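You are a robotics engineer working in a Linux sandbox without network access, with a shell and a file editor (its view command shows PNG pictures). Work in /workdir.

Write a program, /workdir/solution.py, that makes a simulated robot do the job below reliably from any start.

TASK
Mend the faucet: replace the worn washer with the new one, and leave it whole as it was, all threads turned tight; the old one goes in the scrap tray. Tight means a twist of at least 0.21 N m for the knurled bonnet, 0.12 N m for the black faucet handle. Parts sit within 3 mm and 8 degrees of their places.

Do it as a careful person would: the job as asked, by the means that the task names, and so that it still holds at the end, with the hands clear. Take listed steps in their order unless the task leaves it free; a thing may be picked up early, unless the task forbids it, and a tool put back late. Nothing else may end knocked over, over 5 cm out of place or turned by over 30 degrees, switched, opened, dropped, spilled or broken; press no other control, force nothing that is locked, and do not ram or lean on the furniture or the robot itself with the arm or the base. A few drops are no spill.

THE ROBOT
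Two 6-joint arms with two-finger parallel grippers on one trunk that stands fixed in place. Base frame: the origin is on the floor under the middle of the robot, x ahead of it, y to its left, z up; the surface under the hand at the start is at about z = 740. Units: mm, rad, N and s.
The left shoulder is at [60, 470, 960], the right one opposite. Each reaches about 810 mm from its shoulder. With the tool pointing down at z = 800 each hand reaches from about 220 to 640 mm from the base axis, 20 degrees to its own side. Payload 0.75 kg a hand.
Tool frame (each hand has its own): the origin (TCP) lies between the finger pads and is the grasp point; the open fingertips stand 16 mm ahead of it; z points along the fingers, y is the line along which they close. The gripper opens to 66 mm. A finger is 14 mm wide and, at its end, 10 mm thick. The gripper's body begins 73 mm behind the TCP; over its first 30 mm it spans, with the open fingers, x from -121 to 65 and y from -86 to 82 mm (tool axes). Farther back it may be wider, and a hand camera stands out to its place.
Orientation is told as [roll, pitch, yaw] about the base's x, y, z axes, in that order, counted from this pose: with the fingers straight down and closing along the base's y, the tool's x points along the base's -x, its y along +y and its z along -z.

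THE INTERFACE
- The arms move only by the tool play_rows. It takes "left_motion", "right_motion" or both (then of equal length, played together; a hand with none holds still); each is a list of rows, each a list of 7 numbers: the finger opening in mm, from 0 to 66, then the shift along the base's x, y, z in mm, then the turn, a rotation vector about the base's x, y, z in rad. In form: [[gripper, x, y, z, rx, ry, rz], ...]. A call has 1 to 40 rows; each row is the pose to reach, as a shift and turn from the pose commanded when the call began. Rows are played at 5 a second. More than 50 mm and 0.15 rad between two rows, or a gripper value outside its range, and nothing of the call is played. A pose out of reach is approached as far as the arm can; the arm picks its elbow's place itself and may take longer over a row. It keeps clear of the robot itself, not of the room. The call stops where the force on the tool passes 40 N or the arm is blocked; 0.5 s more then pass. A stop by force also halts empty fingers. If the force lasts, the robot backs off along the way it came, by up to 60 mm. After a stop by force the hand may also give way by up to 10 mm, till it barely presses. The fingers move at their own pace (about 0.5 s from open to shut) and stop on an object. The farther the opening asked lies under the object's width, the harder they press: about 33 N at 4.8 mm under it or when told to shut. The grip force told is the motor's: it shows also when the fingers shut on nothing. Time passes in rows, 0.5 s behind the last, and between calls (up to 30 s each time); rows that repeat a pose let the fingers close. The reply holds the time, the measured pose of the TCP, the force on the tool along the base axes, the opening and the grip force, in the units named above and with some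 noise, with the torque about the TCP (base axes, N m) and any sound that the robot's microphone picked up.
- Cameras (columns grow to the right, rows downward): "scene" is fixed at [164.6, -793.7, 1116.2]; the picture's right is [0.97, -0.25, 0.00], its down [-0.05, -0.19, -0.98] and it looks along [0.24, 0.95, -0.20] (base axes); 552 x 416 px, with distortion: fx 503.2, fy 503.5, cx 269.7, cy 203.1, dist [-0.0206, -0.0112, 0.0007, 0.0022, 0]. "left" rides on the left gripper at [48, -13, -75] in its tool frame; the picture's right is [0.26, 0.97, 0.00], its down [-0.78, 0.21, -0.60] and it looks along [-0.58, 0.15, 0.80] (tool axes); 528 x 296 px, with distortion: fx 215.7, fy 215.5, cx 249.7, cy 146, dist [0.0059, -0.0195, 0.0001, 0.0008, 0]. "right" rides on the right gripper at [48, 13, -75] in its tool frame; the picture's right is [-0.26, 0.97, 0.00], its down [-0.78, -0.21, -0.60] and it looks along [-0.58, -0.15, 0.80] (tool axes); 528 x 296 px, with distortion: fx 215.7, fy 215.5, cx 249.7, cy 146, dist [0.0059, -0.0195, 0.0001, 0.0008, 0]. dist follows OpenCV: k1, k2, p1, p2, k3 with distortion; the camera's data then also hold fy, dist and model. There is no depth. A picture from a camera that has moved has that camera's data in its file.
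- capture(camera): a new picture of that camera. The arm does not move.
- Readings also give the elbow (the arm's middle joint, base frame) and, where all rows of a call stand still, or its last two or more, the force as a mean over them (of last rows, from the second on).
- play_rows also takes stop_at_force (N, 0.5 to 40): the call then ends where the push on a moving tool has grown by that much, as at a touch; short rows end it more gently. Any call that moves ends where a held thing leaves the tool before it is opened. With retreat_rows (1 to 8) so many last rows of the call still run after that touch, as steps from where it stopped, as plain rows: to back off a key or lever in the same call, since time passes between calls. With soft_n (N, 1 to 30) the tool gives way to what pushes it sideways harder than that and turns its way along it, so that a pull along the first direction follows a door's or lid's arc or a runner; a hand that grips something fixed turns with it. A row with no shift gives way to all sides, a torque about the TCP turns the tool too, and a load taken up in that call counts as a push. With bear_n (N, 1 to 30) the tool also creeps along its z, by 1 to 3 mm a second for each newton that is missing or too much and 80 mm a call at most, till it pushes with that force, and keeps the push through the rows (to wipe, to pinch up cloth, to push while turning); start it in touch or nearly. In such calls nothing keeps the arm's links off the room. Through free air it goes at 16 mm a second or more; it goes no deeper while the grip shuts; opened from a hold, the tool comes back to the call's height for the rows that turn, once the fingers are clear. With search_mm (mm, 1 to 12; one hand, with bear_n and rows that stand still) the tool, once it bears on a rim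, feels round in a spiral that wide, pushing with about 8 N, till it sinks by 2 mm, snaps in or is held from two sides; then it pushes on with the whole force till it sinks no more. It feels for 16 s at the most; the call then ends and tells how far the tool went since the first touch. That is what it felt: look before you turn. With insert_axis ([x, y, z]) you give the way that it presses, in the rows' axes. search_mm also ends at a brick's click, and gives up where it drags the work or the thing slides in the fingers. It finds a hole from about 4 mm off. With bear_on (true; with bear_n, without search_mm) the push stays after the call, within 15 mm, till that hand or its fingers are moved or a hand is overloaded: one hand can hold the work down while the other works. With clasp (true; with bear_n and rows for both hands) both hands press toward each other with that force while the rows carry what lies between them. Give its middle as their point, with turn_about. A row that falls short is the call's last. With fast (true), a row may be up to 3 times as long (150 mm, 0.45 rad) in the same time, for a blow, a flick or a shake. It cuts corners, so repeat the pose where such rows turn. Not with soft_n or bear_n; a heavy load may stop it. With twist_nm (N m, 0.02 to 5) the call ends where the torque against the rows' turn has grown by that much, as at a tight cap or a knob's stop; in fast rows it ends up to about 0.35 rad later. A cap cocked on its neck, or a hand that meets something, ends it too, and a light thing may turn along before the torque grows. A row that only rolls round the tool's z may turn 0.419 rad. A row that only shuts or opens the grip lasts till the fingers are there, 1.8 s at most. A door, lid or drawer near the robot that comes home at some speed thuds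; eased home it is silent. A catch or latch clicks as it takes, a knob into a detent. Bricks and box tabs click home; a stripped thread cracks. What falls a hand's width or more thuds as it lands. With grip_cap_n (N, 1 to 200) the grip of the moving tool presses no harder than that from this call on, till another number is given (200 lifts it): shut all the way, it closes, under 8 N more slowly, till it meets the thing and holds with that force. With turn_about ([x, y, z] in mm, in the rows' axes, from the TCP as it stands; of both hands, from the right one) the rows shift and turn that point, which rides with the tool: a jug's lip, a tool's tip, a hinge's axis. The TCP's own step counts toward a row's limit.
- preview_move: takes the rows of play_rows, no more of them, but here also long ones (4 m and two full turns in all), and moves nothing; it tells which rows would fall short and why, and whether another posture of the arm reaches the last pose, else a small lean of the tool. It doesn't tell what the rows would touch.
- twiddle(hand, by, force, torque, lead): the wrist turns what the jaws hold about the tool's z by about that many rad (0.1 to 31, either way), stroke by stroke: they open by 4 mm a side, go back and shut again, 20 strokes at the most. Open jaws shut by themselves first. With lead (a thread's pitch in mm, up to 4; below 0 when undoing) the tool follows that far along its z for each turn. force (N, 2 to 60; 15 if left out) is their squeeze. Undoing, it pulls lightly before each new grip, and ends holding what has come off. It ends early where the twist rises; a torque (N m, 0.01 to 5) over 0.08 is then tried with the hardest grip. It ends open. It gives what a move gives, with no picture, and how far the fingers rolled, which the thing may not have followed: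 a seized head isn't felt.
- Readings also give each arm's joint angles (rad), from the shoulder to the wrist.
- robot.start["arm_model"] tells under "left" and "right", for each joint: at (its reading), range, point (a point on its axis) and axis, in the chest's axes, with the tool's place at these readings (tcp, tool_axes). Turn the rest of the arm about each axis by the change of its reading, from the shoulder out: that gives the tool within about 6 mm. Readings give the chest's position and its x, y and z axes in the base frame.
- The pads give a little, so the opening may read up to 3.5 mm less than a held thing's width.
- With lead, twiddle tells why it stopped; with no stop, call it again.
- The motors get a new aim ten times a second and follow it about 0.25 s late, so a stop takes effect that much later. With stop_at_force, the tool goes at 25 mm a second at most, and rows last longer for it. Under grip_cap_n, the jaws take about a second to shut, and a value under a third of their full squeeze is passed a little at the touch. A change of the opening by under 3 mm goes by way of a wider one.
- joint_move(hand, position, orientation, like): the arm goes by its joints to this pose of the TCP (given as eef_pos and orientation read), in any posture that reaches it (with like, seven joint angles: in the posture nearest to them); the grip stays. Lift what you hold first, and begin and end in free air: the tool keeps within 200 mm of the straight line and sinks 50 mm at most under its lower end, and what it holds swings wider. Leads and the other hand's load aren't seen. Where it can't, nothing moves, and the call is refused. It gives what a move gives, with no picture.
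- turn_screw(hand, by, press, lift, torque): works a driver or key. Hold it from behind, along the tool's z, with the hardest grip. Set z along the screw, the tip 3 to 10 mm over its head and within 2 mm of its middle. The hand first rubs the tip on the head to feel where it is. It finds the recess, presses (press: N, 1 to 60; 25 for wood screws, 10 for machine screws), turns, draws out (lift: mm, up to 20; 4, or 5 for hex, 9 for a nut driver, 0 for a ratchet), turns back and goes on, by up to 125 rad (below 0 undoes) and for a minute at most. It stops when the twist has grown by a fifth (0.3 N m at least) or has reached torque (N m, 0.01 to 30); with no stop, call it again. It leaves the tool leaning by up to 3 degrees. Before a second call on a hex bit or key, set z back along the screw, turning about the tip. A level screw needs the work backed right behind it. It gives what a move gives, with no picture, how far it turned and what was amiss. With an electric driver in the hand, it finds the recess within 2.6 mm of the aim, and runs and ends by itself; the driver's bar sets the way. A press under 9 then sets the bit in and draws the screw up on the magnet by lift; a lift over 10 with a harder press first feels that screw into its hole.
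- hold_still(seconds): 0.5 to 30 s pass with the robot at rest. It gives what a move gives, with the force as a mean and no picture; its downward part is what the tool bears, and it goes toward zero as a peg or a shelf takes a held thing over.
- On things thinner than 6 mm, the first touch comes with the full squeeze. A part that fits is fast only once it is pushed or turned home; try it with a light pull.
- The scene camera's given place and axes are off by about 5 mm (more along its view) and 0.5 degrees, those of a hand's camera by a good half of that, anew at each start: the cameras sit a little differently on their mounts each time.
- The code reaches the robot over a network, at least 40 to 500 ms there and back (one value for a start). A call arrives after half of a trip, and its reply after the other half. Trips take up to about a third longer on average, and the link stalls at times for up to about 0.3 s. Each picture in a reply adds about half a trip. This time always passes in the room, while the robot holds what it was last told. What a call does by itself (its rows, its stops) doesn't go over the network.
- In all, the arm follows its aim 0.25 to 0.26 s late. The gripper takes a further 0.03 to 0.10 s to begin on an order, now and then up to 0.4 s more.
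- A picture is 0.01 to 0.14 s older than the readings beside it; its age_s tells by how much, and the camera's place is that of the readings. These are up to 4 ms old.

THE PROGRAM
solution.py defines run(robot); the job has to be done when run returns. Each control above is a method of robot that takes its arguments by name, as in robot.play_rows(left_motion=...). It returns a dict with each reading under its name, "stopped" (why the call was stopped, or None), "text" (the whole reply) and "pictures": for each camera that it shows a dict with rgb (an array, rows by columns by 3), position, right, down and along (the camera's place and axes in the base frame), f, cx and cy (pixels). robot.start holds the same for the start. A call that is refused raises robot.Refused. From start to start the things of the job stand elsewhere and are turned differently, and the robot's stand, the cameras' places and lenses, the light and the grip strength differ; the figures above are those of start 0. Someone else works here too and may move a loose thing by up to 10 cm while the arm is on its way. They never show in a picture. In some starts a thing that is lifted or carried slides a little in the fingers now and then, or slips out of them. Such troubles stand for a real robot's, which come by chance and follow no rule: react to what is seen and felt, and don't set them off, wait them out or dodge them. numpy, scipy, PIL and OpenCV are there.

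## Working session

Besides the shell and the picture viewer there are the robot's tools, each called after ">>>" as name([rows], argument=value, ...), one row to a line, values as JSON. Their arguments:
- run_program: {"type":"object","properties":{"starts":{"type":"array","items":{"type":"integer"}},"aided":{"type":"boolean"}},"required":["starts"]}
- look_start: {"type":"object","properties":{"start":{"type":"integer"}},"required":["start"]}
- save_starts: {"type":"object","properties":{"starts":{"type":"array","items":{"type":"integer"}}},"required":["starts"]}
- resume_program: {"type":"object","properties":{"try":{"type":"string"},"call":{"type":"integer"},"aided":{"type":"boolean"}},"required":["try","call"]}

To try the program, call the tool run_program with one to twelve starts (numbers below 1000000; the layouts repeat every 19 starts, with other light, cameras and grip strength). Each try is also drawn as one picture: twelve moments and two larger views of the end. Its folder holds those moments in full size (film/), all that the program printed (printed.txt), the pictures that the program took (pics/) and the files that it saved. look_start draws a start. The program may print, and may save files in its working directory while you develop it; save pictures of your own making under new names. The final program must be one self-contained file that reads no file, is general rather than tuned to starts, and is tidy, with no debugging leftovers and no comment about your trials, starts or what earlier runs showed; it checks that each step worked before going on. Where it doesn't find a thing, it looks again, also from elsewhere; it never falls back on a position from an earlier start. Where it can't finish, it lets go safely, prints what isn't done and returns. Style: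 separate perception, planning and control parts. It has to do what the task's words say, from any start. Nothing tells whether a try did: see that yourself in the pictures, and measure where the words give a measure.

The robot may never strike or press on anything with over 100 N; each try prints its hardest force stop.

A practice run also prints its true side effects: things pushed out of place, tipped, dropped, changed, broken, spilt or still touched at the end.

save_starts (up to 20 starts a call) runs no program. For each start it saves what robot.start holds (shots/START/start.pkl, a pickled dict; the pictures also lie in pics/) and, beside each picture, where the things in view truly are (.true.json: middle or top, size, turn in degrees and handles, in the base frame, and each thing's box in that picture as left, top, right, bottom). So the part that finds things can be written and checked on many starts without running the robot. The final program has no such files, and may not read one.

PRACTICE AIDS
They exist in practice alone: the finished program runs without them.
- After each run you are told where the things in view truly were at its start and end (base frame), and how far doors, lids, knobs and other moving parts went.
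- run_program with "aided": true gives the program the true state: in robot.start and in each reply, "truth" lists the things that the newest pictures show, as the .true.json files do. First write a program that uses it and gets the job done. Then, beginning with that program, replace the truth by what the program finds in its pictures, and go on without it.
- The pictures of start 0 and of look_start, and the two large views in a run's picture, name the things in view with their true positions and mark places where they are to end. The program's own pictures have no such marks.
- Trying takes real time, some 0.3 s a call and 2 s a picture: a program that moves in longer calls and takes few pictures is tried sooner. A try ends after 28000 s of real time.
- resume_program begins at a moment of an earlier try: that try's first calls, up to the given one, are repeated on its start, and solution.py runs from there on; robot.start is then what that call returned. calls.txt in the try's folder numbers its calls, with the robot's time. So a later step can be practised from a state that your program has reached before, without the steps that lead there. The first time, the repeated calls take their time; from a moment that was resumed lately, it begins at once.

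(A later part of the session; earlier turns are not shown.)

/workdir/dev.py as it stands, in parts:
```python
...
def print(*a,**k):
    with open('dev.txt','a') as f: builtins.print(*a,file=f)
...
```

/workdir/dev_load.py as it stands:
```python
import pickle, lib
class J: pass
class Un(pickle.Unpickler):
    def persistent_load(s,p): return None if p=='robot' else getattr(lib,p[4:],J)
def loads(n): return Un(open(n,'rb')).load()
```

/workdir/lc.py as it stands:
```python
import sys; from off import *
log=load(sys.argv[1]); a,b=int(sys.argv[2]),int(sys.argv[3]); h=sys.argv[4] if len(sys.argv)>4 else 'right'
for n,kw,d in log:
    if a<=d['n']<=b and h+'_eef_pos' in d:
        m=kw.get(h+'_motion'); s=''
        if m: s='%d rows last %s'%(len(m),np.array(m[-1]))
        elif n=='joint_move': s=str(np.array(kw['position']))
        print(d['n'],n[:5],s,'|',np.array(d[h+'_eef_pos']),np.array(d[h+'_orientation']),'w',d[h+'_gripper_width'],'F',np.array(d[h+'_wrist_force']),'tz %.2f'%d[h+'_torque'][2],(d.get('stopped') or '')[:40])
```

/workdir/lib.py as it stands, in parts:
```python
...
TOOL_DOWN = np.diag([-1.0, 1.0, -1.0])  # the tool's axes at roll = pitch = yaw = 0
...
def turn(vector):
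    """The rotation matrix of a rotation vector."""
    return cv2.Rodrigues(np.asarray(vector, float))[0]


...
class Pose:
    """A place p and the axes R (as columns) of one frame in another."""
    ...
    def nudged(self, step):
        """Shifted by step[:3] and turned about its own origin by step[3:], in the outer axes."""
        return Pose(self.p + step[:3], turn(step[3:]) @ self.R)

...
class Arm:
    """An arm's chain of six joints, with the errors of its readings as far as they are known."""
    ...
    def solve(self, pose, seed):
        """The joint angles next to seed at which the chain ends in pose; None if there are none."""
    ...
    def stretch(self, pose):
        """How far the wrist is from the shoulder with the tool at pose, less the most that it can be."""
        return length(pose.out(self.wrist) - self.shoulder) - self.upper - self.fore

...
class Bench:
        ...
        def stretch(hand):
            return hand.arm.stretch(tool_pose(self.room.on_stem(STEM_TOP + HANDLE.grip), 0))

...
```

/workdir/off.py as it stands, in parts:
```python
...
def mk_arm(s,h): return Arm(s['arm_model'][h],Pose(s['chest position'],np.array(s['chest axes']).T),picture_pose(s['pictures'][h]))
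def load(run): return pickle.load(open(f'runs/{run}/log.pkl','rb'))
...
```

>>> run_program(starts=[190,191,192,193,194,195,196,197,198,202,206,208], aided=true)

```text
start 190: the program ran to its end; ended at 1051 s after 411 calls; force stops 0; side effects: none; picture: runs/031_start190/film.png
truly, at the start (base frame, mm): new washer middle [317.0, 173.0, 756.0], turned -67.0 degrees; knurled bonnet middle [400.0, -10.0, 854.0], turned -90.0 degrees; black faucet handle middle [400.0, -10.0, 917.0], turned -90.0 degrees; scrap top [375.0, -119.0, 744.0], turned -60.0 degrees; washer block middle [317.0, 173.0, 749.0], turned -67.0 degrees; scrap tray middle [375.0, -119.0, 751.0], turned -60.0 degrees
truly, at the end (base frame, mm): new washer middle [400.0, -10.0, 856.0], turned 81.0 degrees; knurled bonnet middle [400.0, -10.0, 854.0], turned -110.0 degrees; black faucet handle middle [400.0, -10.0, 917.0], turned -111.0 degrees; worn washer middle [376.0, -121.0, 748.0], turned -165.0 degrees; scrap top [375.0, -119.0, 744.0], turned -60.0 degrees; teal tap handle middle [260.0, 480.0, 767.0], turned 90.0 degrees; yellow pressure knob middle [260.0, 395.0, 747.0], turned 90.0 degrees; blue relief valve middle [370.0, 380.0, 754.0], turned 90.0 degrees; valve rest middle [370.0, 380.0, 745.0], turned -90.0 degrees; keg lid middle [370.0, 470.0, 749.0], turned 90.0 degrees; grey gas regulator middle [485.0, 385.0, 772.0], turned -90.0 degrees; washer block middle [317.0, 172.0, 749.0], turned -67.0 degrees; black beer tap middle [474.0, 470.0, 772.0], turned -90.0 degrees; mini keg middle [400.0, 650.0, 843.0], turned -90.0 degrees; scrap tray middle [375.0, -119.0, 751.0], turned -60.0 degrees
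The faucet is mended.

start 191: the program ran to its end; ended at 824 s after 346 calls; force stops 0; side effects: none; picture: runs/031_start191/film.png
truly, at the start (base frame, mm): new washer middle [358.0, 221.0, 756.0], turned -102.0 degrees; knurled bonnet middle [400.0, 40.0, 854.0], turned -90.0 degrees; black faucet handle middle [400.0, 40.0, 917.0], turned -90.0 degrees; scrap top [335.0, 91.0, 744.0], turned -91.0 degrees; washer block middle [358.0, 221.0, 749.0], turned -102.0 degrees; scrap tray middle [335.0, 91.0, 751.0], turned -91.0 degrees; blue relief valve middle [370.0, 430.0, 754.0], turned 90.0 degrees; yellow pressure knob middle [260.0, 445.0, 747.0], turned 90.0 degrees; valve rest middle [370.0, 430.0, 745.0], turned -90.0 degrees
truly, at the end (base frame, mm): knurled bonnet middle [400.0, 40.0, 854.0], turned -98.0 degrees; black faucet handle middle [400.0, 40.0, 917.0], turned -87.0 degrees; worn washer middle [336.0, 90.0, 748.0], turned -114.0 degrees; scrap top [335.0, 91.0, 744.0], turned -91.0 degrees; teal tap handle middle [260.0, 530.0, 767.0], turned 90.0 degrees; blue relief valve middle [370.0, 430.0, 754.0], turned 90.0 degrees; valve rest middle [370.0, 430.0, 745.0], turned -90.0 degrees; keg lid middle [370.0, 520.0, 749.0], turned 90.0 degrees; washer block middle [359.0, 220.0, 749.0], turned -102.0 degrees; grey gas regulator middle [485.0, 435.0, 772.0], turned -90.0 degrees; black beer tap middle [474.0, 520.0, 772.0], turned -90.0 degrees
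The faucet is mended.

start 192: the program ran to its end; ended at 920 s after 331 calls; force stops 0; side effects: none; picture: runs/031_start192/film.png
truly, at the start (base frame, mm): new washer middle [392.0, 129.0, 756.0], turned -70.0 degrees; knurled bonnet middle [400.0, -60.0, 854.0], turned -90.0 degrees; black faucet handle middle [400.0, -60.0, 917.0], turned -90.0 degrees; scrap top [421.0, -227.0, 744.0], turned -86.0 degrees; washer block middle [392.0, 129.0, 749.0], turned -70.0 degrees; scrap tray middle [421.0, -227.0, 751.0], turned -86.0 degrees; blue relief valve middle [370.0, 330.0, 754.0], turned 90.0 degrees
truly, at the end (base frame, mm): new washer middle [400.0, -60.0, 856.0], turned -80.0 degrees; knurled bonnet middle [400.0, -60.0, 854.0], turned -107.0 degrees; black faucet handle middle [400.0, -60.0, 917.0], turned -64.0 degrees; worn washer middle [419.0, -228.0, 748.0], turned 30.0 degrees; scrap top [421.0, -227.0, 744.0], turned -86.0 degrees; teal tap handle middle [260.0, 430.0, 767.0], turned 90.0 degrees; yellow pressure knob middle [260.0, 345.0, 747.0], turned 90.0 degrees; blue relief valve middle [370.0, 330.0, 754.0], turned 90.0 degrees; keg lid middle [370.0, 420.0, 749.0], turned 90.0 degrees; valve rest middle [370.0, 330.0, 745.0], turned -90.0 degrees; mini keg middle [400.0, 600.0, 843.0], turned -90.0 degrees; black beer tap middle [474.0, 420.0, 772.0], turned -90.0 degrees; grey gas regulator middle [485.0, 335.0, 772.0], turned -90.0 degrees; scrap tray middle [421.0, -227.0, 751.0], turned -86.0 degrees; washer block middle [390.0, 126.0, 749.0], turned -70.0 degrees
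The faucet is mended.

start 193: the program ran to its end; ended at 910 s after 353 calls; force stops 0; side effects: none; picture: runs/031_start193/film.png
truly, at the start (base frame, mm): new washer middle [528.0, 21.0, 756.0], turned -98.0 degrees; knurled bonnet middle [500.0, -160.0, 854.0], turned -90.0 degrees; black faucet handle middle [500.0, -160.0, 917.0], turned -90.0 degrees; scrap top [498.0, -288.0, 744.0], turned -119.0 degrees; yellow pressure knob middle [360.0, 245.0, 747.0], turned 90.0 degrees; washer block middle [528.0, 21.0, 749.0], turned -98.0 degrees; blue relief valve middle [470.0, 230.0, 754.0], turned 90.0 degrees; valve rest middle [470.0, 230.0, 745.0], turned -90.0 degrees
truly, at the end (base frame, mm): new washer middle [500.0, -160.0, 856.0], turned -110.0 degrees; worn washer middle [495.0, -288.0, 748.0], turned -148.0 degrees; scrap top [498.0, -288.0, 744.0], turned -119.0 degrees; teal tap handle middle [360.0, 330.0, 767.0], turned 90.0 degrees; yellow pressure knob middle [360.0, 245.0, 747.0], turned 90.0 degrees; mini keg middle [500.0, 500.0, 843.0], turned -90.0 degrees; keg lid middle [470.0, 320.0, 749.0], turned 90.0 degrees; blue relief valve middle [470.0, 230.0, 754.0], turned 90.0 degrees; valve rest middle [470.0, 230.0, 745.0], turned -90.0 degrees; scrap tray middle [498.0, -288.0, 751.0], turned -119.0 degrees
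The faucet is mended.

start 194: the program ran to its end; ended at 836 s after 332 calls; force stops 0; side effects: none; picture: runs/031_start194/film.png
truly, at the start (base frame, mm): new washer middle [418.0, 58.0, 756.0], turned -68.0 degrees; knurled bonnet middle [450.0, -110.0, 854.0], turned -90.0 degrees; black faucet handle middle [450.0, -110.0, 917.0], turned -90.0 degrees; scrap top [391.0, -97.0, 747.0], turned -150.0 degrees; scrap tray middle [391.0, -97.0, 754.0], turned -150.0 degrees; washer block middle [418.0, 58.0, 749.0], turned -68.0 degrees; yellow pressure knob middle [310.0, 295.0, 747.0], turned 90.0 degrees; blue relief valve middle [420.0, 280.0, 754.0], turned 90.0 degrees; valve rest middle [420.0, 280.0, 745.0], turned -90.0 degrees
truly, at the end (base frame, mm): new washer middle [450.0, -109.0, 856.0], turned -79.0 degrees; knurled bonnet middle [450.0, -110.0, 854.0], turned -13.0 degrees; black faucet handle middle [450.0, -110.0, 917.0], turned -68.0 degrees; worn washer middle [393.0, -96.0, 751.0], turned 8.0 degrees; scrap top [391.0, -97.0, 747.0], turned -150.0 degrees; teal tap handle middle [310.0, 380.0, 767.0], turned 90.0 degrees; yellow pressure knob middle [310.0, 295.0, 747.0], turned 90.0 degrees; keg lid middle [420.0, 370.0, 749.0], turned 90.0 degrees; blue relief valve middle [420.0, 280.0, 754.0], turned 90.0 degrees; valve rest middle [420.0, 280.0, 745.0], turned -90.0 degrees; mini keg middle [450.0, 550.0, 843.0], turned -90.0 degrees; black beer tap middle [524.0, 370.0, 772.0], turned -90.0 degrees; grey gas regulator middle [535.0, 285.0, 772.0], turned -90.0 degrees
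The faucet is mended.

start 195: the program ran to its end; ended at 927 s after 345 calls; force stops 0; side effects: none; picture: runs/031_start195/film.png
truly, at the start (base frame, mm): new washer middle [330.0, -78.0, 756.0], turned -109.0 degrees; knurled bonnet middle [400.0, -110.0, 854.0], turned -90.0 degrees; black faucet handle middle [400.0, -110.0, 917.0], turned -90.0 degrees; scrap top [433.0, -303.0, 744.0], turned -61.0 degrees; scrap tray middle [433.0, -303.0, 751.0], turned -61.0 degrees; washer block middle [330.0, -78.0, 749.0], turned -109.0 degrees; blue relief valve middle [370.0, 280.0, 754.0], turned 90.0 degrees; valve rest middle [370.0, 280.0, 745.0], turned -90.0 degrees; yellow pressure knob middle [260.0, 295.0, 747.0], turned 90.0 degrees
truly, at the end (base frame, mm): new washer middle [400.0, -110.0, 856.0], turned -179.0 degrees; knurled bonnet middle [400.0, -110.0, 854.0], turned -101.0 degrees; black faucet handle middle [400.0, -110.0, 917.0], turned -77.0 degrees; scrap top [433.0, -303.0, 744.0], turned -61.0 degrees; teal tap handle middle [260.0, 380.0, 767.0], turned 90.0 degrees; yellow pressure knob middle [260.0, 295.0, 747.0], turned 90.0 degrees; keg lid middle [370.0, 370.0, 749.0], turned 90.0 degrees; blue relief valve middle [370.0, 280.0, 754.0], turned 90.0 degrees; mini keg middle [400.0, 550.0, 843.0], turned -90.0 degrees; valve rest middle [370.0, 280.0, 745.0], turned -90.0 degrees; scrap tray middle [433.0, -303.0, 751.0], turned -61.0 degrees; black beer tap middle [474.0, 370.0, 772.0], turned -90.0 degrees; grey gas regulator middle [485.0, 285.0, 772.0], turned -90.0 degrees
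The faucet is mended.

start 196: the program ran to its end; ended at 992 s after 376 calls; force stops 0; side effects: none; picture: runs/031_start196/film.png
truly, at the start (base frame, mm): new washer middle [455.0, 77.0, 756.0], turned -70.0 degrees; knurled bonnet middle [500.0, -110.0, 854.0], turned -90.0 degrees; black faucet handle middle [500.0, -110.0, 917.0], turned -90.0 degrees; scrap top [394.0, -103.0, 744.0], turned 90.0 degrees; washer block middle [455.0, 77.0, 749.0], turned -70.0 degrees; scrap tray middle [394.0, -103.0, 751.0], turned 90.0 degrees; yellow pressure knob middle [360.0, 295.0, 747.0], turned 90.0 degrees; blue relief valve middle [470.0, 280.0, 754.0], turned 90.0 degrees
truly, at the end (base frame, mm): new washer middle [500.0, -109.0, 856.0], turned -75.0 degrees; knurled bonnet middle [500.0, -110.0, 854.0], turned -95.0 degrees; black faucet handle middle [500.0, -110.0, 917.0], turned -71.0 degrees; worn washer middle [394.0, -103.0, 748.0], turned -83.0 degrees; scrap top [394.0, -103.0, 744.0], turned 90.0 degrees; teal tap handle middle [360.0, 380.0, 767.0], turned 90.0 degrees; yellow pressure knob middle [360.0, 295.0, 747.0], turned 90.0 degrees; keg lid middle [470.0, 370.0, 749.0], turned 90.0 degrees; blue relief valve middle [470.0, 280.0, 754.0], turned 90.0 degrees; valve rest middle [470.0, 280.0, 745.0], turned -90.0 degrees; mini keg middle [500.0, 550.0, 843.0], turned -90.0 degrees
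Trouble: the fingers have missed the new washer. | The faucet is mended.

start 197: the program ran to its end; ended at 871 s after 363 calls; force stops 0; side effects: none; picture: runs/031_start197/film.png
truly, at the start (base frame, mm): new washer middle [380.0, 80.0, 756.0], turned -124.0 degrees; knurled bonnet middle [400.0, -60.0, 854.0], turned -90.0 degrees; black faucet handle middle [400.0, -60.0, 917.0], turned -90.0 degrees; scrap top [442.0, -252.0, 744.0], turned -103.0 degrees; washer block middle [380.0, 80.0, 749.0], turned -124.0 degrees; scrap tray middle [442.0, -252.0, 751.0], turned -103.0 degrees; blue relief valve middle [370.0, 330.0, 754.0], turned 90.0 degrees; yellow pressure knob middle [260.0, 345.0, 747.0], turned 90.0 degrees
truly, at the end (base frame, mm): new washer middle [400.0, -60.0, 856.0], turned -130.0 degrees; knurled bonnet middle [400.0, -60.0, 854.0], turned -82.0 degrees; black faucet handle middle [400.0, -60.0, 917.0], turned -67.0 degrees; worn washer middle [441.0, -251.0, 748.0], turned 27.0 degrees; scrap top [442.0, -252.0, 744.0], turned -103.0 degrees; teal tap handle middle [260.0, 430.0, 767.0], turned 90.0 degrees; yellow pressure knob middle [260.0, 345.0, 747.0], turned 90.0 degrees; blue relief valve middle [370.0, 330.0, 754.0], turned 90.0 degrees; keg lid middle [370.0, 420.0, 749.0], turned 90.0 degrees; valve rest middle [370.0, 330.0, 745.0], turned -90.0 degrees; grey gas regulator middle [485.0, 335.0, 772.0], turned -90.0 degrees; black beer tap middle [474.0, 420.0, 772.0], turned -90.0 degrees; mini keg middle [400.0, 600.0, 843.0], turned -90.0 degrees; scrap tray middle [442.0, -252.0, 751.0], turned -103.0 degrees
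The faucet is mended.

start 198: the program ran to its end; ended at 962 s after 361 calls; force stops 0; side effects: none; picture: runs/031_start198/film.png
truly, at the start (base frame, mm): new washer middle [407.0, -54.0, 756.0], turned 122.0 degrees; knurled bonnet middle [500.0, -110.0, 854.0], turned -90.0 degrees; black faucet handle middle [500.0, -110.0, 917.0], turned -90.0 degrees; scrap top [417.0, -244.0, 744.0], turned -60.0 degrees; washer block middle [399.0, -40.0, 749.0], turned -105.0 degrees; scrap tray middle [417.0, -244.0, 751.0], turned -60.0 degrees; yellow pressure knob middle [360.0, 295.0, 747.0], turned 90.0 degrees
truly, at the end (base frame, mm): new washer middle [500.0, -110.0, 856.0], turned -132.0 degrees; knurled bonnet middle [500.0, -110.0, 854.0], turned -97.0 degrees; black faucet handle middle [500.0, -110.0, 917.0], turned -64.0 degrees; worn washer middle [419.0, -241.0, 748.0], turned -121.0 degrees; scrap top [417.0, -244.0, 744.0], turned -60.0 degrees; teal tap handle middle [360.0, 380.0, 767.0], turned 90.0 degrees; yellow pressure knob middle [360.0, 295.0, 747.0], turned 90.0 degrees; scrap tray middle [417.0, -244.0, 751.0], turned -60.0 degrees; keg lid middle [470.0, 370.0, 749.0], turned 90.0 degrees; blue relief valve middle [470.0, 280.0, 754.0], turned 90.0 degrees; valve rest middle [470.0, 280.0, 745.0], turned -90.0 degrees; mini keg middle [500.0, 550.0, 843.0], turned -90.0 degrees
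The faucet is mended.

start 202: the program ran to its end; ended at 1133 s after 435 calls; force stops 0; side effects: none; picture: runs/031_start202/film.png
truly, at the start (base frame, mm): new washer middle [475.0, 111.0, 756.0], turned -69.0 degrees; knurled bonnet middle [400.0, -10.0, 854.0], turned -90.0 degrees; black faucet handle middle [400.0, -10.0, 917.0], turned -90.0 degrees; scrap top [350.0, -2.0, 747.0], turned -175.0 degrees; scrap tray middle [350.0, -2.0, 754.0], turned -175.0 degrees; washer block middle [475.0, 111.0, 749.0], turned -69.0 degrees
truly, at the end (base frame, mm): new washer middle [400.0, -10.0, 856.0], turned -108.0 degrees; knurled bonnet middle [400.0, -10.0, 854.0], turned -125.0 degrees; black faucet handle middle [400.0, -10.0, 917.0], turned 67.0 degrees; worn washer middle [350.0, -2.0, 751.0], turned 6.0 degrees; scrap top [350.0, -2.0, 747.0], turned -175.0 degrees; grey gas regulator middle [485.0, 385.0, 772.0], turned -90.0 degrees
Trouble: the fingers have missed the new washer. | The faucet is mended.

start 206: the program ran to its end; ended at 1378 s after 630 calls; force stops 0; side effects: none; picture: runs/031_start206/film.png
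truly, at the start (base frame, mm): new washer middle [356.0, 172.0, 756.0], turned -96.0 degrees; knurled bonnet middle [400.0, -10.0, 854.0], turned -90.0 degrees; black faucet handle middle [400.0, -10.0, 917.0], turned -90.0 degrees; scrap top [346.0, -37.0, 747.0], turned 17.0 degrees; washer block middle [356.0, 172.0, 749.0], turned -96.0 degrees; scrap tray middle [345.0, -37.0, 754.0], turned 17.0 degrees; blue relief valve middle [370.0, 380.0, 754.0], turned 90.0 degrees; valve rest middle [370.0, 380.0, 745.0], turned -90.0 degrees; yellow pressure knob middle [260.0, 395.0, 747.0], turned 90.0 degrees; grey gas regulator middle [485.0, 385.0, 772.0], turned -90.0 degrees
truly, at the end (base frame, mm): new washer middle [400.0, -10.0, 856.0], turned 0.0 degrees; knurled bonnet middle [400.0, -10.0, 854.0], turned -99.0 degrees; black faucet handle middle [400.0, -10.0, 917.0], turned -72.0 degrees; worn washer middle [344.0, -32.0, 751.0], turned -64.0 degrees; scrap top [346.0, -37.0, 747.0], turned 17.0 degrees; teal tap handle middle [260.0, 480.0, 767.0], turned 90.0 degrees; yellow pressure knob middle [260.0, 395.0, 747.0], turned 90.0 degrees; blue relief valve middle [370.0, 380.0, 754.0], turned 90.0 degrees; valve rest middle [370.0, 380.0, 745.0], turned -90.0 degrees; keg lid middle [370.0, 470.0, 749.0], turned 90.0 degrees; grey gas regulator middle [485.0, 385.0, 772.0], turned -90.0 degrees; washer block middle [357.0, 171.0, 749.0], turned -96.0 degrees; mini keg middle [400.0, 650.0, 843.0], turned -90.0 degrees
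Trouble: the handle does not go onto the stem. | The faucet is mended.

start 208: the program ran to its end; ended at 991 s after 383 calls; force stops 0; side effects: none; picture: runs/031_start208/film.png
truly, at the start (base frame, mm): new washer middle [413.0, 45.0, 756.0], turned -53.0 degrees; knurled bonnet middle [500.0, -110.0, 854.0], turned -90.0 degrees; black faucet handle middle [500.0, -110.0, 917.0], turned -90.0 degrees; scrap top [456.0, -198.0, 744.0], turned 134.0 degrees; washer block middle [413.0, 45.0, 749.0], turned -53.0 degrees; scrap tray middle [456.0, -198.0, 751.0], turned 134.0 degrees; yellow pressure knob middle [360.0, 295.0, 747.0], turned 90.0 degrees
truly, at the end (base frame, mm): new washer middle [500.0, -110.0, 856.0], turned -68.0 degrees; knurled bonnet middle [500.0, -110.0, 854.0], turned -42.0 degrees; black faucet handle middle [500.0, -110.0, 917.0], turned -104.0 degrees; worn washer middle [455.0, -196.0, 748.0], turned -26.0 degrees; scrap top [456.0, -198.0, 744.0], turned 134.0 degrees; teal tap handle middle [360.0, 380.0, 767.0], turned 90.0 degrees; yellow pressure knob middle [360.0, 295.0, 747.0], turned 90.0 degrees; keg lid middle [470.0, 370.0, 749.0], turned 90.0 degrees; blue relief valve middle [470.0, 280.0, 754.0], turned 90.0 degrees; valve rest middle [470.0, 280.0, 745.0], turned -90.0 degrees; mini keg middle [500.0, 550.0, 843.0], turned -90.0 degrees; scrap tray middle [456.0, -198.0, 751.0], turned 134.0 degrees
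The faucet is mended.
```

```bash
cd /workdir && awk '/fetch\(handle/{if(!f)f=NR} {a[NR]=$0} END{for(i=f;i<=NR;i++) print substr(a[i],1,170)}' runs/031_start206/dev.txt | head -90
```

```text
#335 fetch(handle)
 #335 lay_aside(right)
 #335 find(handle)
  #337 spot(() handle <[403.5  -6.  739.2] t[-0.  0.]> [ 402.94 -143.6   807.56] 130 [-0.01 -0.01  1.  ]) -> body<[ 404.3 -141.9  805.4] t[-0.  0.]> score 0.46
 #337 pick(right handle)
  #338 grasp lean 0.00
  #340 spot(() handle <[403.5  -6.  739.2] t[-0.  0.]> [ 404.26 -141.87  805.43] 45 [0. 0. 1.]) -> body<[ 404.  -142.5  805.9] t[-0.  0.]> score 0.48
  #345 sink(right <[ 404.  -142.5  774.2] t[0. 0.]>) -> -1.41 at<[ 404.7 -142.6  772.8] t[ 0.  -0.2]> w50.4 f0 F[-5.9, -5.3, -1.9]
  #349 spot_held(handle <[  1.3   0.  -32.3] t[-0.  0.]>) -> held<[  2.4  -0.1 -34.3] t[ 0.8 -0.2]> sup 0.21
 #349 plan_insertion(handle held<[  2.4  -0.1 -34.3] t[ 0.8 -0.2]>) -> 0.93 
#349 put_on()
 #349 plan_insertion(handle held<[  2.4  -0.1 -34.3] t[ 0.8 -0.2]>) -> 0.93 
 #351 spot_held(handle <[  2.4  -0.1 -34.3] t[ 0.8 -0.2]>) -> held<[  2.8   0.1 -34.7] t[0.7 0.1]> sup 0.21
 #353 slip_over(0.93)
  #355 spot_held(handle <[  2.8   0.1 -34.7] t[0.7 0.1]>) -> held<[  2.6  -0.1 -34.5] t[ 1.1 -0.3]> sup 0.21
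  #361 sink(right <[404.   -5.4 914.4] t[0.7 0.5]> 5) -> 22.47 at<[405.4  -5.2 934.2] t[0.6 0.3]> w26.2 f31 F[3.1, 3.7, -2.6]
  #363 spot_held(handle <[  2.6  -0.1 -34.5] t[ 1.1 -0.3]>) -> held<[  2.6  -0.  -34.5] t[ 1.3 -0.2]> sup 0.21
  #368 sink(right <[403.8  -5.6 914.4] t[0.7 0.5]> 5) -> 23.18 at<[404.6  -5.6 937.8] t[1. 1.]> w26.2 f31 F[-8.1, -11.1, -7.0]
  #370 spot_held(handle <[  2.6  -0.  -34.5] t[ 1.3 -0.2]>) -> held<[  2.6  -0.  -34.5] t[ 1.3 -0.3]> sup 0.21
  #375 sink(right <[405.3  -5.7 914.5] t[0.9 0.7]> 5) -> 14.68 at<[405.1  -4.3 928.5] t[0.6 0.7]> w26.2 f31 F[-8.8, -9.8, -5.0]
  #377 spot_held(handle <[  2.6  -0.  -34.5] t[ 1.3 -0.3]>) -> held<[  2.6  -0.  -34.6] t[ 1.2 -0.2]> sup 0.21
  #384 settle [1.2 1.6 2.5 1.7 1.4 1.1 1.8 0.8] stretch -11
  #386 sink(right <[404.8  -4.6 914.4] t[0.9 0.9]> 5) -> 17.79 at<[405.8  -4.1 932. ] t[1.3 1.2]> w26.2 f30 F[2.5, 2.5, -0.7]
  #388 spot_held(handle <[  2.6  -0.  -34.6] t[ 1.2 -0.2]>) -> held<[  2.6  -0.1 -34.6] t[ 1.  -0.3]> sup 0.21
  #394 sink(right <[404.   -4.  914.4] t[1.  0.8]> 5) -> 19.65 at<[404.2  -4.4 934.1] t[1.4 1.3]> w26.2 f31 F[10.6, 13.6, 1.9]
  #396 spot_held(handle <[  2.6  -0.1 -34.6] t[ 1.  -0.3]>) -> held<[  2.7  -0.  -34.6] t[ 1.  -0.2]> sup 0.21
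  #400 sink(right <[403.   -4.2 914.3] t[0.7 0.7]> 5) -> 19.74 at<[403.9  -3.8 934.8] t[1.3 1.4]> w26.2 f32 F[-0.5, -1.2, -3.0]
  #402 spot_held(handle <[  2.7  -0.  -34.6] t[ 1.  -0.2]>) -> held<[  2.7  -0.  -34.6] t[ 1.1 -0.2]> sup 0.21
  #407 settle [0.7 1.  0.8 1.7 1.  0.4] stretch -11
  #410 sink(right <[402.7  -5.2 914.3] t[0.5 0.4]> 5) -> 21.71 at<[403.5  -5.  939.9] t[1.  0.8]> w26.2 f30 F[-7.5, -8.7, -4.9]
  #412 spot_held(handle <[  2.7  -0.  -34.6] t[ 1.1 -0.2]>) -> held<[  2.6  -0.  -34.6] t[ 1.  -0.2]> sup 0.21
  #416 sink(right <[403.2  -6.2 914.3] t[0.5 0.2]> 5) -> 18.54 at<[402.7  -5.3 933.6] t[0.6 0.7]> w26.2 f31 F[-8.0, -9.5, -5.6]
  #418 spot_held(handle <[  2.6  -0.  -34.6] t[ 1.  -0.2]>) -> held<[  2.5  -0.1 -34.6] t[ 0.9 -0.3]> sup 0.21
  #423 settle [1.6 0.9 1.5 1.8 1.4 0.9] stretch -11
  #425 sink(right <[404.2  -6.6 914.3] t[0.6 0.2]> 5) -> 21.77 at<[403.9  -6.3 936.3] t[0.8 0.5]> w26.2 f31 F[0.6, 1.9, -2.0]
  #427 spot_held(handle <[  2.5  -0.1 -34.6] t[ 0.9 -0.3]>) -> held<[  2.4  -0.1 -34.5] t[ 0.8 -0.4]> sup 0.21
  #431 sink(right <[405.2  -6.3 914.4] t[0.8 0.4]> 5) -> 21.15 at<[405.3  -7.5 935.5] t[0.9 0.7]> w26.2 f31 F[13.0, 15.2, 0.9]
  #433 spot_held(handle <[  2.4  -0.1 -34.5] t[ 0.8 -0.4]>) -> held<[  2.5  -0.1 -34.6] t[ 0.9 -0.3]> sup 0.21
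  #436 sink(right <[406.9  -5.5 914.4] t[1.1 0.9]> 5) -> 20.59 at<[407.4  -5.3 941.8] t[1.5 1.3]> w26.2 f31 F[-7.3, -9.2, -4.0]
  #438 spot_held(handle <[  2.5  -0.1 -34.6] t[ 0.9 -0.3]>) -> held<[  2.5  -0.1 -34.6] t[ 1.  -0.3]> sup 0.21
  #443 sink(right <[406.3  -4.1 914.5] t[1.2 1.2]> 5) -> 21.28 at<[407.6  -3.9 937.2] t[1.6 1.8]> w26.2 f31 F[-8.5, -11.5, -5.8]
  #445 spot_held(handle <[  2.5  -0.1 -34.6] t[ 1.  -0.3]>) -> held<[  2.6  -0.  -34.6] t[ 1.  -0.2]> sup 0.21
  #451 sink(right <[405.   -3.  914.5] t[1.2 1.2]> 5) -> 16.25 at<[405.1  -2.9 930.8] t[1.5 1.7]> w26.2 f30 F[3.0, 4.1, -4.0]
  #453 spot_held(handle <[  2.6  -0.  -34.6] t[ 1.  -0.2]>) -> held<[  2.6  -0.  -34.6] t[ 1.  -0.2]> sup 0.21
  #457 sink(right <[403.4  -2.7 914.4] t[1.1 1.1]> 5) -> 22.51 at<[404.4  -3.2 937.8] t[1.4 1.6]> w26.2 f31 F[-6.8, -8.4, -7.1]
  #459 spot_held(handle <[  2.6  -0.  -34.6] t[ 1.  -0.2]>) -> held<[  2.6  -0.  -34.6] t[ 1.1 -0.2]> sup 0.21
  #466 sink(right <[402.   -3.1 914.3] t[0.8 0.7]> 5) -> 20.04 at<[402.8  -1.7 941.9] t[1.4 1.4]> w26.2 f31 F[9.1, 12.6, 2.8]
  #468 spot_held(handle <[  2.6  -0.  -34.6] t[ 1.1 -0.2]>) -> held<[  2.5  -0.1 -34.6] t[ 0.9 -0.3]> sup 0.21
  #475 settle [0.9 1.5 3.5 3.7 1.7 1.5 2.4 0.8] stretch -11
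  #478 sink(right <[401.3  -4.3 914.3] t[0.6 0.3]> 5) -> 21.69 at<[401.3  -2.7 941.3] t[0.8 1. ]> w26.2 f32 F[1.2, 1.8, -0.9]
  #480 spot_held(handle <[  2.5  -0.1 -34.6] t[ 0.9 -0.3]>) -> held<[  2.4  -0.1 -34.6] t[ 0.7 -0.3]> sup 0.21
  #486 settle [1.2 2.7 1.4 1.  1.  1.7 0.8] stretch -10
  #488 sink(right <[401.5  -5.7 914.3] t[ 0.4 -0.1]> 5) -> 18.57 at<[400.6  -5.8 931. ] t[0.4 0.2]> w26.2 f31 F[14.9, 20.4, 3.1]
  #490 spot_held(handle <[  2.4  -0.1 -34.6] t[ 0.7 -0.3]>) -> held<[  2.5  -0.  -34.6] t[ 0.9 -0.2]> sup 0.21
  #498 settle [1.4 0.9 1.3 1.4 1.3 1.2 2.1 1.5 0.7] stretch -10
  #502 sink(right <[402.4  -7.1 914.2] t[ 0.2 -0.1]> 5) -> 13.73 at<[402.9  -6.1 928.3] t[0.5 0.4]> w26.2 f31 F[-1.4, -1.9, -2.3]
  #504 spot_held(handle <[  2.5  -0.  -34.6] t[ 0.9 -0.2]>) -> held<[  2.3  -0.1 -34.6] t[ 0.9 -0.4]> sup 0.21
  #510 sink(right <[403.9  -8.  914.2] t[ 0.3 -0.2]> 5) -> 19.77 at<[404.5  -8.  934.6] t[ 0.5 -0.1]> w26.2 f31 F[11.7, 14.9, 3.3]
  #512 spot_held(handle <[  2.3  -0.1 -34.6] t[ 0.9 -0.4]>) -> held<[  2.3  -0.1 -34.6] t[ 0.8 -0.4]> sup 0.21
  #519 settle [2.  1.1 1.5 1.3 2.1 1.5 1.1 0.5] stretch -11
  #523 sink(right <[405.4  -7.8 914.2] t[0.6 0.1]> 5) -> 14.93 at<[405.3  -8.1 929.2] t[0.7 0.4]> w26.2 f31 F[3.8, 4.0, -0.9]
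  #525 spot_held(handle <[  2.3  -0.1 -34.6] t[ 0.8 -0.4]>) -> held<[  2.4  -0.1 -34.7] t[ 0.8 -0.3]> sup 0.21
  #533 settle [1.3 1.7 1.2 1.2 0.9 1.2 3.  1.3 0.4] stretch -11
  #536 sink(right <[406.6  -6.9 914.2] t[0.8 0.5]> 5) -> 18.07 at<[405.4  -8.5 929.7] t[0.7 0.6]> w26.2 f31 F[16.9, 21.5, 3.2]
  #536 !! slip_over the handle does not go onto the stem
 #536 !! put_on the handle does not go onto the stem
Trouble: the handle does not go onto the stem.
#536 back_off()
 #536 leave_stem()
  #538 spot_held(handle <[  2.4  -0.1 -34.7] t[ 0.8 -0.3]>) -> held<[  2.4  -0.1 -34.7] t[ 0.5 -0.3]> sup 0.21
#539 fetch(handle)
 #539 lay_aside(right)
  #539 free_place(handle right)
   #541 is_bare(<[403.5  -6.  739.2] t[-0.  0.]> [ 400.47 -146.01  739.21] 35 0.30) -> True 
  #541  free_place -> [ 400.47 -146.01  739.21] 
  #541 set_down(right [ 400.47 -146.01  739.21])
   #543 spot_held(handle <[  2.4  -0.1 -34.7] t[ 0.5 -0.3]>) -> held<[  2.4  -0.1 -34.7] t[ 0.5 -0.3]> sup 0.21
   #543 is_bare(<[403.5  -6.  739.2] t[-0.  0.]> [ 400.47 -146.01  739.21] 30 0) -> True 
   #550 sink(right <[ 402.4 -145.4  762.5] t[-0.3 -0.4]>) -> 10.66 at<[ 404.8 -145.2  773.1] t[ 0.  -0.1]> w26.2 f31 F[5.9, 5.3, -2.7]
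 #552 find(handle)
  #554 spot(() handle <[403.5  -6.  739.2] t[-0.  0.]> [ 402.6  -146.06  807.84] 130 [-0.01 -0.01  1.  ]) -> body<[ 403.7 -144.7  805.6] t[-0.  0.]> score 0.44
 #554 pick(right handle)
  #555 grasp lean 0.00
  #557 spot(() handle <[403.5  -6.  739.2] t[-0.  0.]> [ 403.68 -144.7   805.55] 45 [0. 0. 1.]) -> body<[ 403.1 -145.4  806.1] t[-0.  0.]> score 0.46
  #561 sink(right <[ 403.1 -145.4  774.2] t[0. 0.]>) -> -1.54 at<[ 404.8 -144.6  772.7] t[0.3 0.1]> w50.0 f0 F[7.1, 6.0, -2.3]
  #565 spot_held(handle <[  0.5   0.  -33.2] t[-0.1  0. ]>) -> held<[  2.1  -0.1 -34.7] t[0.  0.6]> sup 0.22
 #565 plan_insertion(handle held<[  2.1  -0.1 -34.7] t[0.  0.6]>) -> 0.93 
#565 put_on()
 #565 plan_insertion(handle held<[  2.1  -0.1 -34.7] t[0.  0.6]>) -> 0.93 
 #567 spot_held(handle <[  2.1  -0.1 -34.7] t[0.  0.6]>) -> held<[  2.7   0.1 -35.1] t[0.3 0.8]> sup 0.22
```

```bash
cd /workdir && awk '/fetch\(handle/{if(!f)f=NR} {a[NR]=$0} END{for(i=f+8;i<=NR;i++) print substr(a[i],1,150)}' runs/031_start202/dev.txt; for s in 196 202; do awk '/have missed/{if(!f)f=NR} {a[NR]=$0} END{for(i=f-4;i<f+9;i++) if(a[i]~/spot\(.*new washer|sink/) print substr(a[i],1,200)}' runs/031_start$s/dev.txt; echo; done
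```

```text
  #353 spot_held(handle <[  0.7   0.  -30.6] t[-0.2  0. ]>) -> held<[  1.9  -0.  -32.2] t[1.2 0.7]> sup 0.18
 #353 plan_insertion(handle held<[  1.9  -0.  -32.2] t[1.2 0.7]>) -> 0.93 
#353 put_on()
 #353 plan_insertion(handle held<[  1.9  -0.  -32.2] t[1.2 0.7]>) -> 0.93 
 #355 spot_held(handle <[  1.9  -0.  -32.2] t[1.2 0.7]>) -> held<[  1.9  -0.  -32.9] t[0.6 0.7]> sup 0.18
 #357 slip_over(0.93)
  #359 spot_held(handle <[  1.9  -0.  -32.9] t[0.6 0.7]>) -> held<[  1.8   0.  -32.8] t[0.9 0.7]> sup 0.18
  #366 sink(right <[404.3  -3.4 917.9] t[0.5 1.8]> 5) -> 3.80 at<[405.7  -2.2 921.6] t[0.9 2.5]> w26.1 f33 F[10.8, 15.0, 6.1]
#367 tighten(handle)
  #374 settle [2.8 1.9 1.  1.  1.2 3.8 1.2] stretch -5
 #375 grip_on_stem(handle 142.35 2.75) -> True at<[405.1  -1.6 919.6] t[-0.4  0.8]> w26.2 f33 F[-3.5, -5.0, -0.2]
 #377 roll -5.50 went -5.49 dz -0.6 twist -0.07 
 #384 grip_on_stem(handle 142.35 2.75) -> True at<[404.9  -2.5 920.1] t[-0.2  0.5]> w26.5 f32 F[-6.8, -9.1, 0.1]
 #386 roll -5.50 went -5.49 dz -0.3 twist -0.01 
  #396 settle [2.4 2.6 2.7 2.5 2.1 1.5 1.4 1.3] stretch -5
 #397 grip_on_stem(handle 142.35 2.75) -> True at<[405.3  -2.3 918.6] t[0.2 0.8]> w26.2 f33 F[-0.4, 0.7, 0.1]
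 #399 roll -5.50 went -5.49 dz -0.9 twist -0.04 
 #407 grip_on_stem(handle 142.35 2.75) -> True at<[404.2  -3.4 918.8] t[0.  0.4]> w26.2 f32 F[-1.3, -1.3, 0.4]
 #409 roll -5.50 went -5.49 dz -1.5 twist 0.01 
 #416 grip_on_stem(handle 142.35 2.75) -> True at<[404.4  -2.9 920.8] t[-0.2  0.4]> w25.8 f32 F[-6.1, -8.3, -0.2]
-- 418 play_rows {'twist_nm': 0.08} stopped= stopped in row 9 (right hand): the torque grew by the amount asked; the commanded pose is now the measure
 #419 roll -5.50 went -1.00 dz -0.0 twist 0.02 stopped in row 9 (right hand): the torque grew by 
 #423 grip_on_stem(handle 142.35 2.75) -> True at<[405.   -3.  916.8] t[0.5 0. ]> w26.5 f33 F[7.3, 9.4, 2.5]
-- 425 play_rows {'twist_nm': 0.36} stopped= stopped in row 10 (right hand): the torque grew by the amount asked; the commanded pose is now the measur
 #426 roll -1.15 went -0.18 dz -0.2 twist 0.00 stopped in row 10 (right hand): the torque grew by
#427  tighten -> True 
#427 leave_stem()
#432 is_seated(handle)
 #434 height_over_seat(handle <[404.8  -3.3 741. ] t[-0.  0.]>) -> -0.36 sup 0.65
#434  is_seated -> True 
CK install_handle 434
#434 lay_aside(right)
CK finish 435
The faucet is mended.
CK end 435
  #155 spot(() new washer <[ 499.8 -111.3  740. ] t[ 0. -0.]> [454.55  75.82 755.71] 45 [0. 0. 1.]) -> body<[454.5  75.6 755.6] t[ 0. -0.]> score 0.60
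  #159 sink(right <[451.3  71.2 757.1] t[13.1 18.1]>) -> 21.53 at<[451.8  72.5 776. ] t[13.3 18.4]> w41.9 f0 F[13.3, 18.8, -3.4]
  #165 spot(() new washer <[ 499.8 -111.3  740. ] t[ 0. -0.]> [454.51  75.63 755.6 ] 130 [ 0. -0.  1.]) -> body<[454.8  75.4 756.1] t[0. 0.]> score 0.64

  #205 spot(() new washer <[404.8  -3.3 741. ] t[-0.  0.]> [262.37  84.62 744.69] 45 [0. 0. 1.]) -> body<[261.4  84.9 744.2] t[-0. -0.]> score 0.78
  #211 sink(right <[261.4  84.9 757.5] t[0. 0.]>) -> 3.38 at<[263.7  86.7 761.2] t[0.2 0.4]> w42.4 f0 F[-1.2, -4.4, -2.7]
  #217 spot(() new washer <[404.8  -3.3 741. ] t[-0.  0.]> [261.44  84.87 744.16] 130 [-0. -0.  1.]) -> body<[263.2  93.2 744.9] t[ 0. -0.]> score 0.70
```

```bash
cd /workdir && cat t79.py; python lc.py 031_start206 353 376 2>&1 | cut -c1-200
```

```text
import sys; from off import *
run,a,b=sys.argv[1],int(sys.argv[2]),int(sys.argv[3]); h=sys.argv[4] if len(sys.argv)>4 else 'right'
log=load(run); arm=mk_arm(log[0][2],h); aim=None; u=None
def rp(d):
    r,p,y=d[h+'_orientation']; return Pose(d[h+'_eef_pos'],turn(y*Z)@turn(p*Y)@turn(r*X)@TOOL_DOWN)
for n,kw,d in log:
    if h+'_eef_pos' not in d: continue
    told=np.array(d[h+'_joint angles'])[Arm.JOINTS]; rows=[]
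    if n=='joint_move' and kw['hand']==h:
        r,p,y=kw['orientation']; aim=Pose(kw['position'],turn(y*Z)@turn(p*Y)@turn(r*X)@TOOL_DOWN); rows=[aim]
    elif kw.get(h+'_motion'):
        rows=[aim.nudged(np.array(m[1:])) for m in kw[h+'_motion']]; aim=rows[-1]
    if a<=d['n']<=b and rows:
        q=arm.solve(rp(d),told); U=[arm.solve(r,told) for r in rows[-2:]]
        print(d['n'],'q',(q[:5]*1e3).round(),'q-u drag',((q-U[0])[:5]*1e3).round() if U[0] is not None else None,'q-u end',((q-U[-1])[:5]*1e3).round() if U[-1] is not None else None,'z %.1f'%d[h+'_eef_pos'][2])
353 play_ 8 rows last [  0.    33.89  43.41 -12.25   0.01   0.01   0.02] | [403.6 -19.3 941.6] [ 0.03 -0.    0.91] w 26.2 F [ 1.4  1.8 -0.7] tz -0.08 
354 play_ 5 rows last [ 0.    0.46  1.15 -5.45 -0.    0.    0.  ] | [404.2 -18.8 932.3] [0.03 0.01 0.91] w 26.2 F [ 2.3  3.2 -2.4] tz 0.03 
356 play_ 4 rows last [ 0.   -0.17 -0.49  0.17 -0.    0.    0.01] | [403.6 -18.9 933.1] [0.03 0.01 0.91] w 26.2 F [-2.6 -4.2 -4.8] tz -0.03 
357 play_ 4 rows last [ 0.   -0.17 -0.07  0.61 -0.   -0.   -0.  ] | [404.  -19.3 937. ] [0.02 0.01 0.91] w 26.2 F [-10.1 -13.3  -6.8] tz 0.01 
358 play_ 4 rows last [ 0.    0.48  0.86  1.19  0.01 -0.01  0.  ] | [403.8 -18.  934.9] [0.03 0.   0.91] w 26.2 F [ -7.6 -10.7  -6.7] tz -0.02 
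359 play_ 4 rows last [ 0.    0.5   0.41 -4.57 -0.03  0.01 -0.  ] | [406.5 -17.8 939.7] [0.02 0.02 0.9 ] w 26.2 F [-14.9 -19.9  -4.3] tz 0.01 
360 play_ 4 rows last [ 0.    2.   -0.32  8.59  0.   -0.01 -0.01] | [406.1 -17.2 942. ] [0.02 0.02 0.91] w 26.2 F [ -9.2 -12.   -5.8] tz -0.04 
361 play_ 4 rows last [ 0.   -2.21 -0.03  0.03 -0.    0.01  0.01] | [405.7 -17.6 937.2] [0.02 0.03 0.91] w 26.2 F [ 3.1  3.7 -2.6] tz -0.03 
362 play_ 4 rows last [ 0.   -0.36 -0.31 -4.32  0.02 -0.02 -0.  ] | [404.7 -18.2 931.8] [0.02 0.   0.91] w 26.2 F [14.1 17.4  1.1] tz -0.03 
364 play_ 4 rows last [ 0.   -0.15 -0.21  0.01  0.    0.    0.  ] | [404.  -17.5 936. ] [ 0.03 -0.    0.91] w 26.2 F [11.9 14.1  3.1] tz 0.03 
365 play_ 4 rows last [ 0.   -0.06 -0.04  0.94 -0.   -0.   -0.  ] | [404.5 -18.2 939.3] [ 0.03 -0.    0.91] w 26.2 F [ 9.  11.3  3.1] tz 0.02 
366 play_ 4 rows last [ 0.    0.24  0.18 -0.57  0.    0.    0.  ] | [403.7 -19.  936. ] [0.03 0.01 0.91] w 26.2 F [-3.5 -3.1 -3.3] tz 0.00 
367 play_ 4 rows last [ 0.    0.45  0.74 -3.28 -0.02  0.01 -0.  ] | [405.2 -18.3 940.4] [0.02 0.02 0.91] w 26.2 F [-16.3 -19.2  -5.7] tz -0.01 
368 play_ 4 rows last [ 0.    0.92 -0.55  8.18  0.01 -0.01 -0.  ] | [404.8 -18.  940.6] [0.02 0.02 0.91] w 26.2 F [ -8.1 -11.1  -7. ] tz -0.03 
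369 play_ 4 rows last [ 0.   -0.07 -0.2  -4.92  0.02 -0.01 -0.  ] | [405.  -18.5 934.6] [0.02 0.   0.91] w 26.2 F [-7.9 -9.9 -6.4] tz -0.02 
371 play_ 4 rows last [ 0.    0.61  0.7  -4.62 -0.02  0.02  0.  ] | [406.4 -17.5 933.3] [0.02 0.02 0.91] w 26.2 F [-2.4 -2.6 -1.7] tz -0.01 
372 play_ 4 rows last [ 0.    0.06  0.1  -2.48  0.    0.   -0.  ] | [406.9 -16.8 931.8] [0.02 0.01 0.91] w 26.2 F [16.6 21.1  8.6] tz -0.02 
373 play_ 4 rows last [ 0.    0.04  0.05 -1.43  0.    0.   -0.  ] | [407.  -16.7 931.9] [0.02 0.01 0.91] w 26.2 F [-1.6 -2.1 -2.3] tz -0.02 
374 play_ 4 rows last [ 0.    1.36  1.21  5.05  0.01 -0.01 -0.  ] | [407.1 -16.4 934.6] [0.02 0.01 0.91] w 26.2 F [-10.7 -13.7  -5. ] tz -0.05 
375 play_ 4 rows last [ 0.   -1.49 -1.41  0.03 -0.01  0.01  0.  ] | [405.4 -16.7 931.4] [0.03 0.03 0.91] w 26.2 F [-8.8 -9.8 -5. ] tz 0.01 
376 play_ 5 rows last [ 0.   -1.02  0.34  3.49  0.02 -0.02 -0.  ] | [405.6 -17.4 934.4] [ 0.02 -0.    0.91] w 26.2 F [-0.8 -1.1 -3.8] tz 0.03 
```

```bash
cd /workdir && cat > t88.py <<'EOF'
# per call: joint 1,2,3 (shoulder, elbow, pitch): reached, commanded while dragging, commanded at the end
import sys; from off import *
from dev_load import loads
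run,a,b=sys.argv[1],int(sys.argv[2]),int(sys.argv[3]); h=sys.argv[4] if len(sys.argv)>4 else 'right'
log=load(run); arm=mk_arm(log[0][2],h); aim=None; q0=None
def rp(d):
    r,p,y=d[h+'_orientation']; return Pose(d[h+'_eef_pos'],turn(y*Z)@turn(p*Y)@turn(r*X)@TOOL_DOWN)
for n,kw,d in log:
    if h+'_eef_pos' not in d: continue
    told=np.array(d[h+'_joint angles'])[Arm.JOINTS]; rows=[]
    if n=='joint_move' and kw['hand']==h:
        r,p,y=kw['orientation']; aim=Pose(kw['position'],turn(y*Z)@turn(p*Y)@turn(r*X)@TOOL_DOWN); rows=[aim]
    elif kw.get(h+'_motion'):
        rows=[aim.nudged(np.array(m[1:])) for m in kw[h+'_motion']]; aim=rows[-1]
    if a<=d['n']<=b and rows:
        q=arm.solve(rp(d),told); U=[arm.solve(r,told) for r in rows[-2:]]
        if q0 is None: q0=q; print(q.round(3))
        f=lambda v:'%5.0f %5.0f %5.0f'%tuple(((v-q0)*1e3)[[1,2,4]]) if v is not None else 'none'
        print(d['n'],'q',f(q),'| drag',f(U[0]),'| end',f(U[-1]),'z %.1f'%d[h+'_eef_pos'][2],'stretch drag %.1f'%arm.stretch(rows[0]))
import glob
for c in sorted(glob.glob(f'runs/{run}/ck_*.pkl'),key=os.path.getmtime)[-5:]:
    B=[x for x in loads(c).hands if x.side==h][0].bands; print(c[-20:],(B.centre*1e3).round(1),(B.band*1e3).round(1))
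EOF
python t88.py 031_start206 353 376
```

```text
[0.91 0.88 0.58 0.03 1.69 0.01]
353 q     0     0     0 | drag     1   -34    12 | end   -15   -21     7 z 941.6 stretch drag -46.2
354 q    22   -11     3 | drag     9    -4    -8 | end    -8   -17    -3 z 932.3 stretch drag -10.8
356 q    19    -8     3 | drag   -18   -29     9 | end    -1   -29     9 z 933.1 stretch drag -9.4
357 q    23   -28    19 | drag   -21   -26     3 | end    -4   -26     8 z 937.0 stretch drag -9.5
358 q    12    -1    -6 | drag   -31     1   -15 | end   -13   -12    -8 z 934.9 stretch drag -11.0
359 q    77  -141    88 | drag    59  -115    61 | end    41  -101    54 z 939.7 stretch drag -5.4
360 q    75  -146    90 | drag    54  -156    88 | end    54  -156    88 z 942.0 stretch drag -3.8
361 q   100  -178   113 | drag    76  -178   107 | end    58  -164   100 z 937.2 stretch drag -3.1
362 q    13     8   -16 | drag   -32     4   -15 | end   -14   -11    -8 z 931.8 stretch drag -11.2
364 q     9     1   -10 | drag   -34    -7    -2 | end   -16    -7    -9 z 936.0 stretch drag -10.6
365 q    10   -12     2 | drag   -14   -13     4 | end   -14   -13    -4 z 939.3 stretch drag -10.2
366 q     9     1    -3 | drag   -13     1   -12 | end   -13   -14    -5 z 936.0 stretch drag -11.0
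367 q    59  -108    71 | drag    59  -119    64 | end    40  -105    57 z 940.4 stretch drag -5.2
368 q    59  -110    72 | drag    35  -123    70 | end    35  -123    70 z 940.6 stretch drag -5.1
369 q    13    -2    -7 | drag   -35     8   -22 | end   -17    -6   -15 z 934.6 stretch drag -11.5
371 q    61   -90    49 | drag    55  -107    51 | end    37   -93    44 z 933.3 stretch drag -5.7
372 q    53   -69    30 | drag    15   -64    26 | end    33   -78    33 z 931.8 stretch drag -7.6
373 q    55   -72    32 | drag    50   -56    20 | end    32   -70    27 z 931.9 stretch drag -8.0
374 q    58   -87    42 | drag    32   -87    30 | end    32   -87    30 z 934.6 stretch drag -6.6
375 q    79  -118    69 | drag    57   -86    57 | end    38  -101    50 z 931.4 stretch drag -6.6
376 q    13    -2   -14 | drag   -36     9   -25 | end   -17    -5   -18 z 934.4 stretch drag -8.4
stall_new_washer.pkl [-0.7 12.8  8.5  3.9  1.5 -4.5] [ 1.4 16.8 10.2  1.7  4.9  1.5]
k_install_bonnet.pkl [ 0.2 17.2 12.9  0.5 -1.  -1.8] [ 1.1 14.6 15.5  1.4  4.4  1.8]
k_install_handle.pkl [ 0.5 17.8  8.1 -4.5 -2.6  4.4] [ 1.8 14.1 10.1  1.7  5.2  1.8]
art206/ck_finish.pkl [ 1.4  8.5 17.4 -2.6 -6.1  2.3] [ 1.8 14.  10.   1.5  5.6  1.8]
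_start206/ck_end.pkl [ 1.4  8.5 17.4 -2.6 -6.1  2.3] [ 1.8 14.  10.   1.5  5.6  1.8]
```

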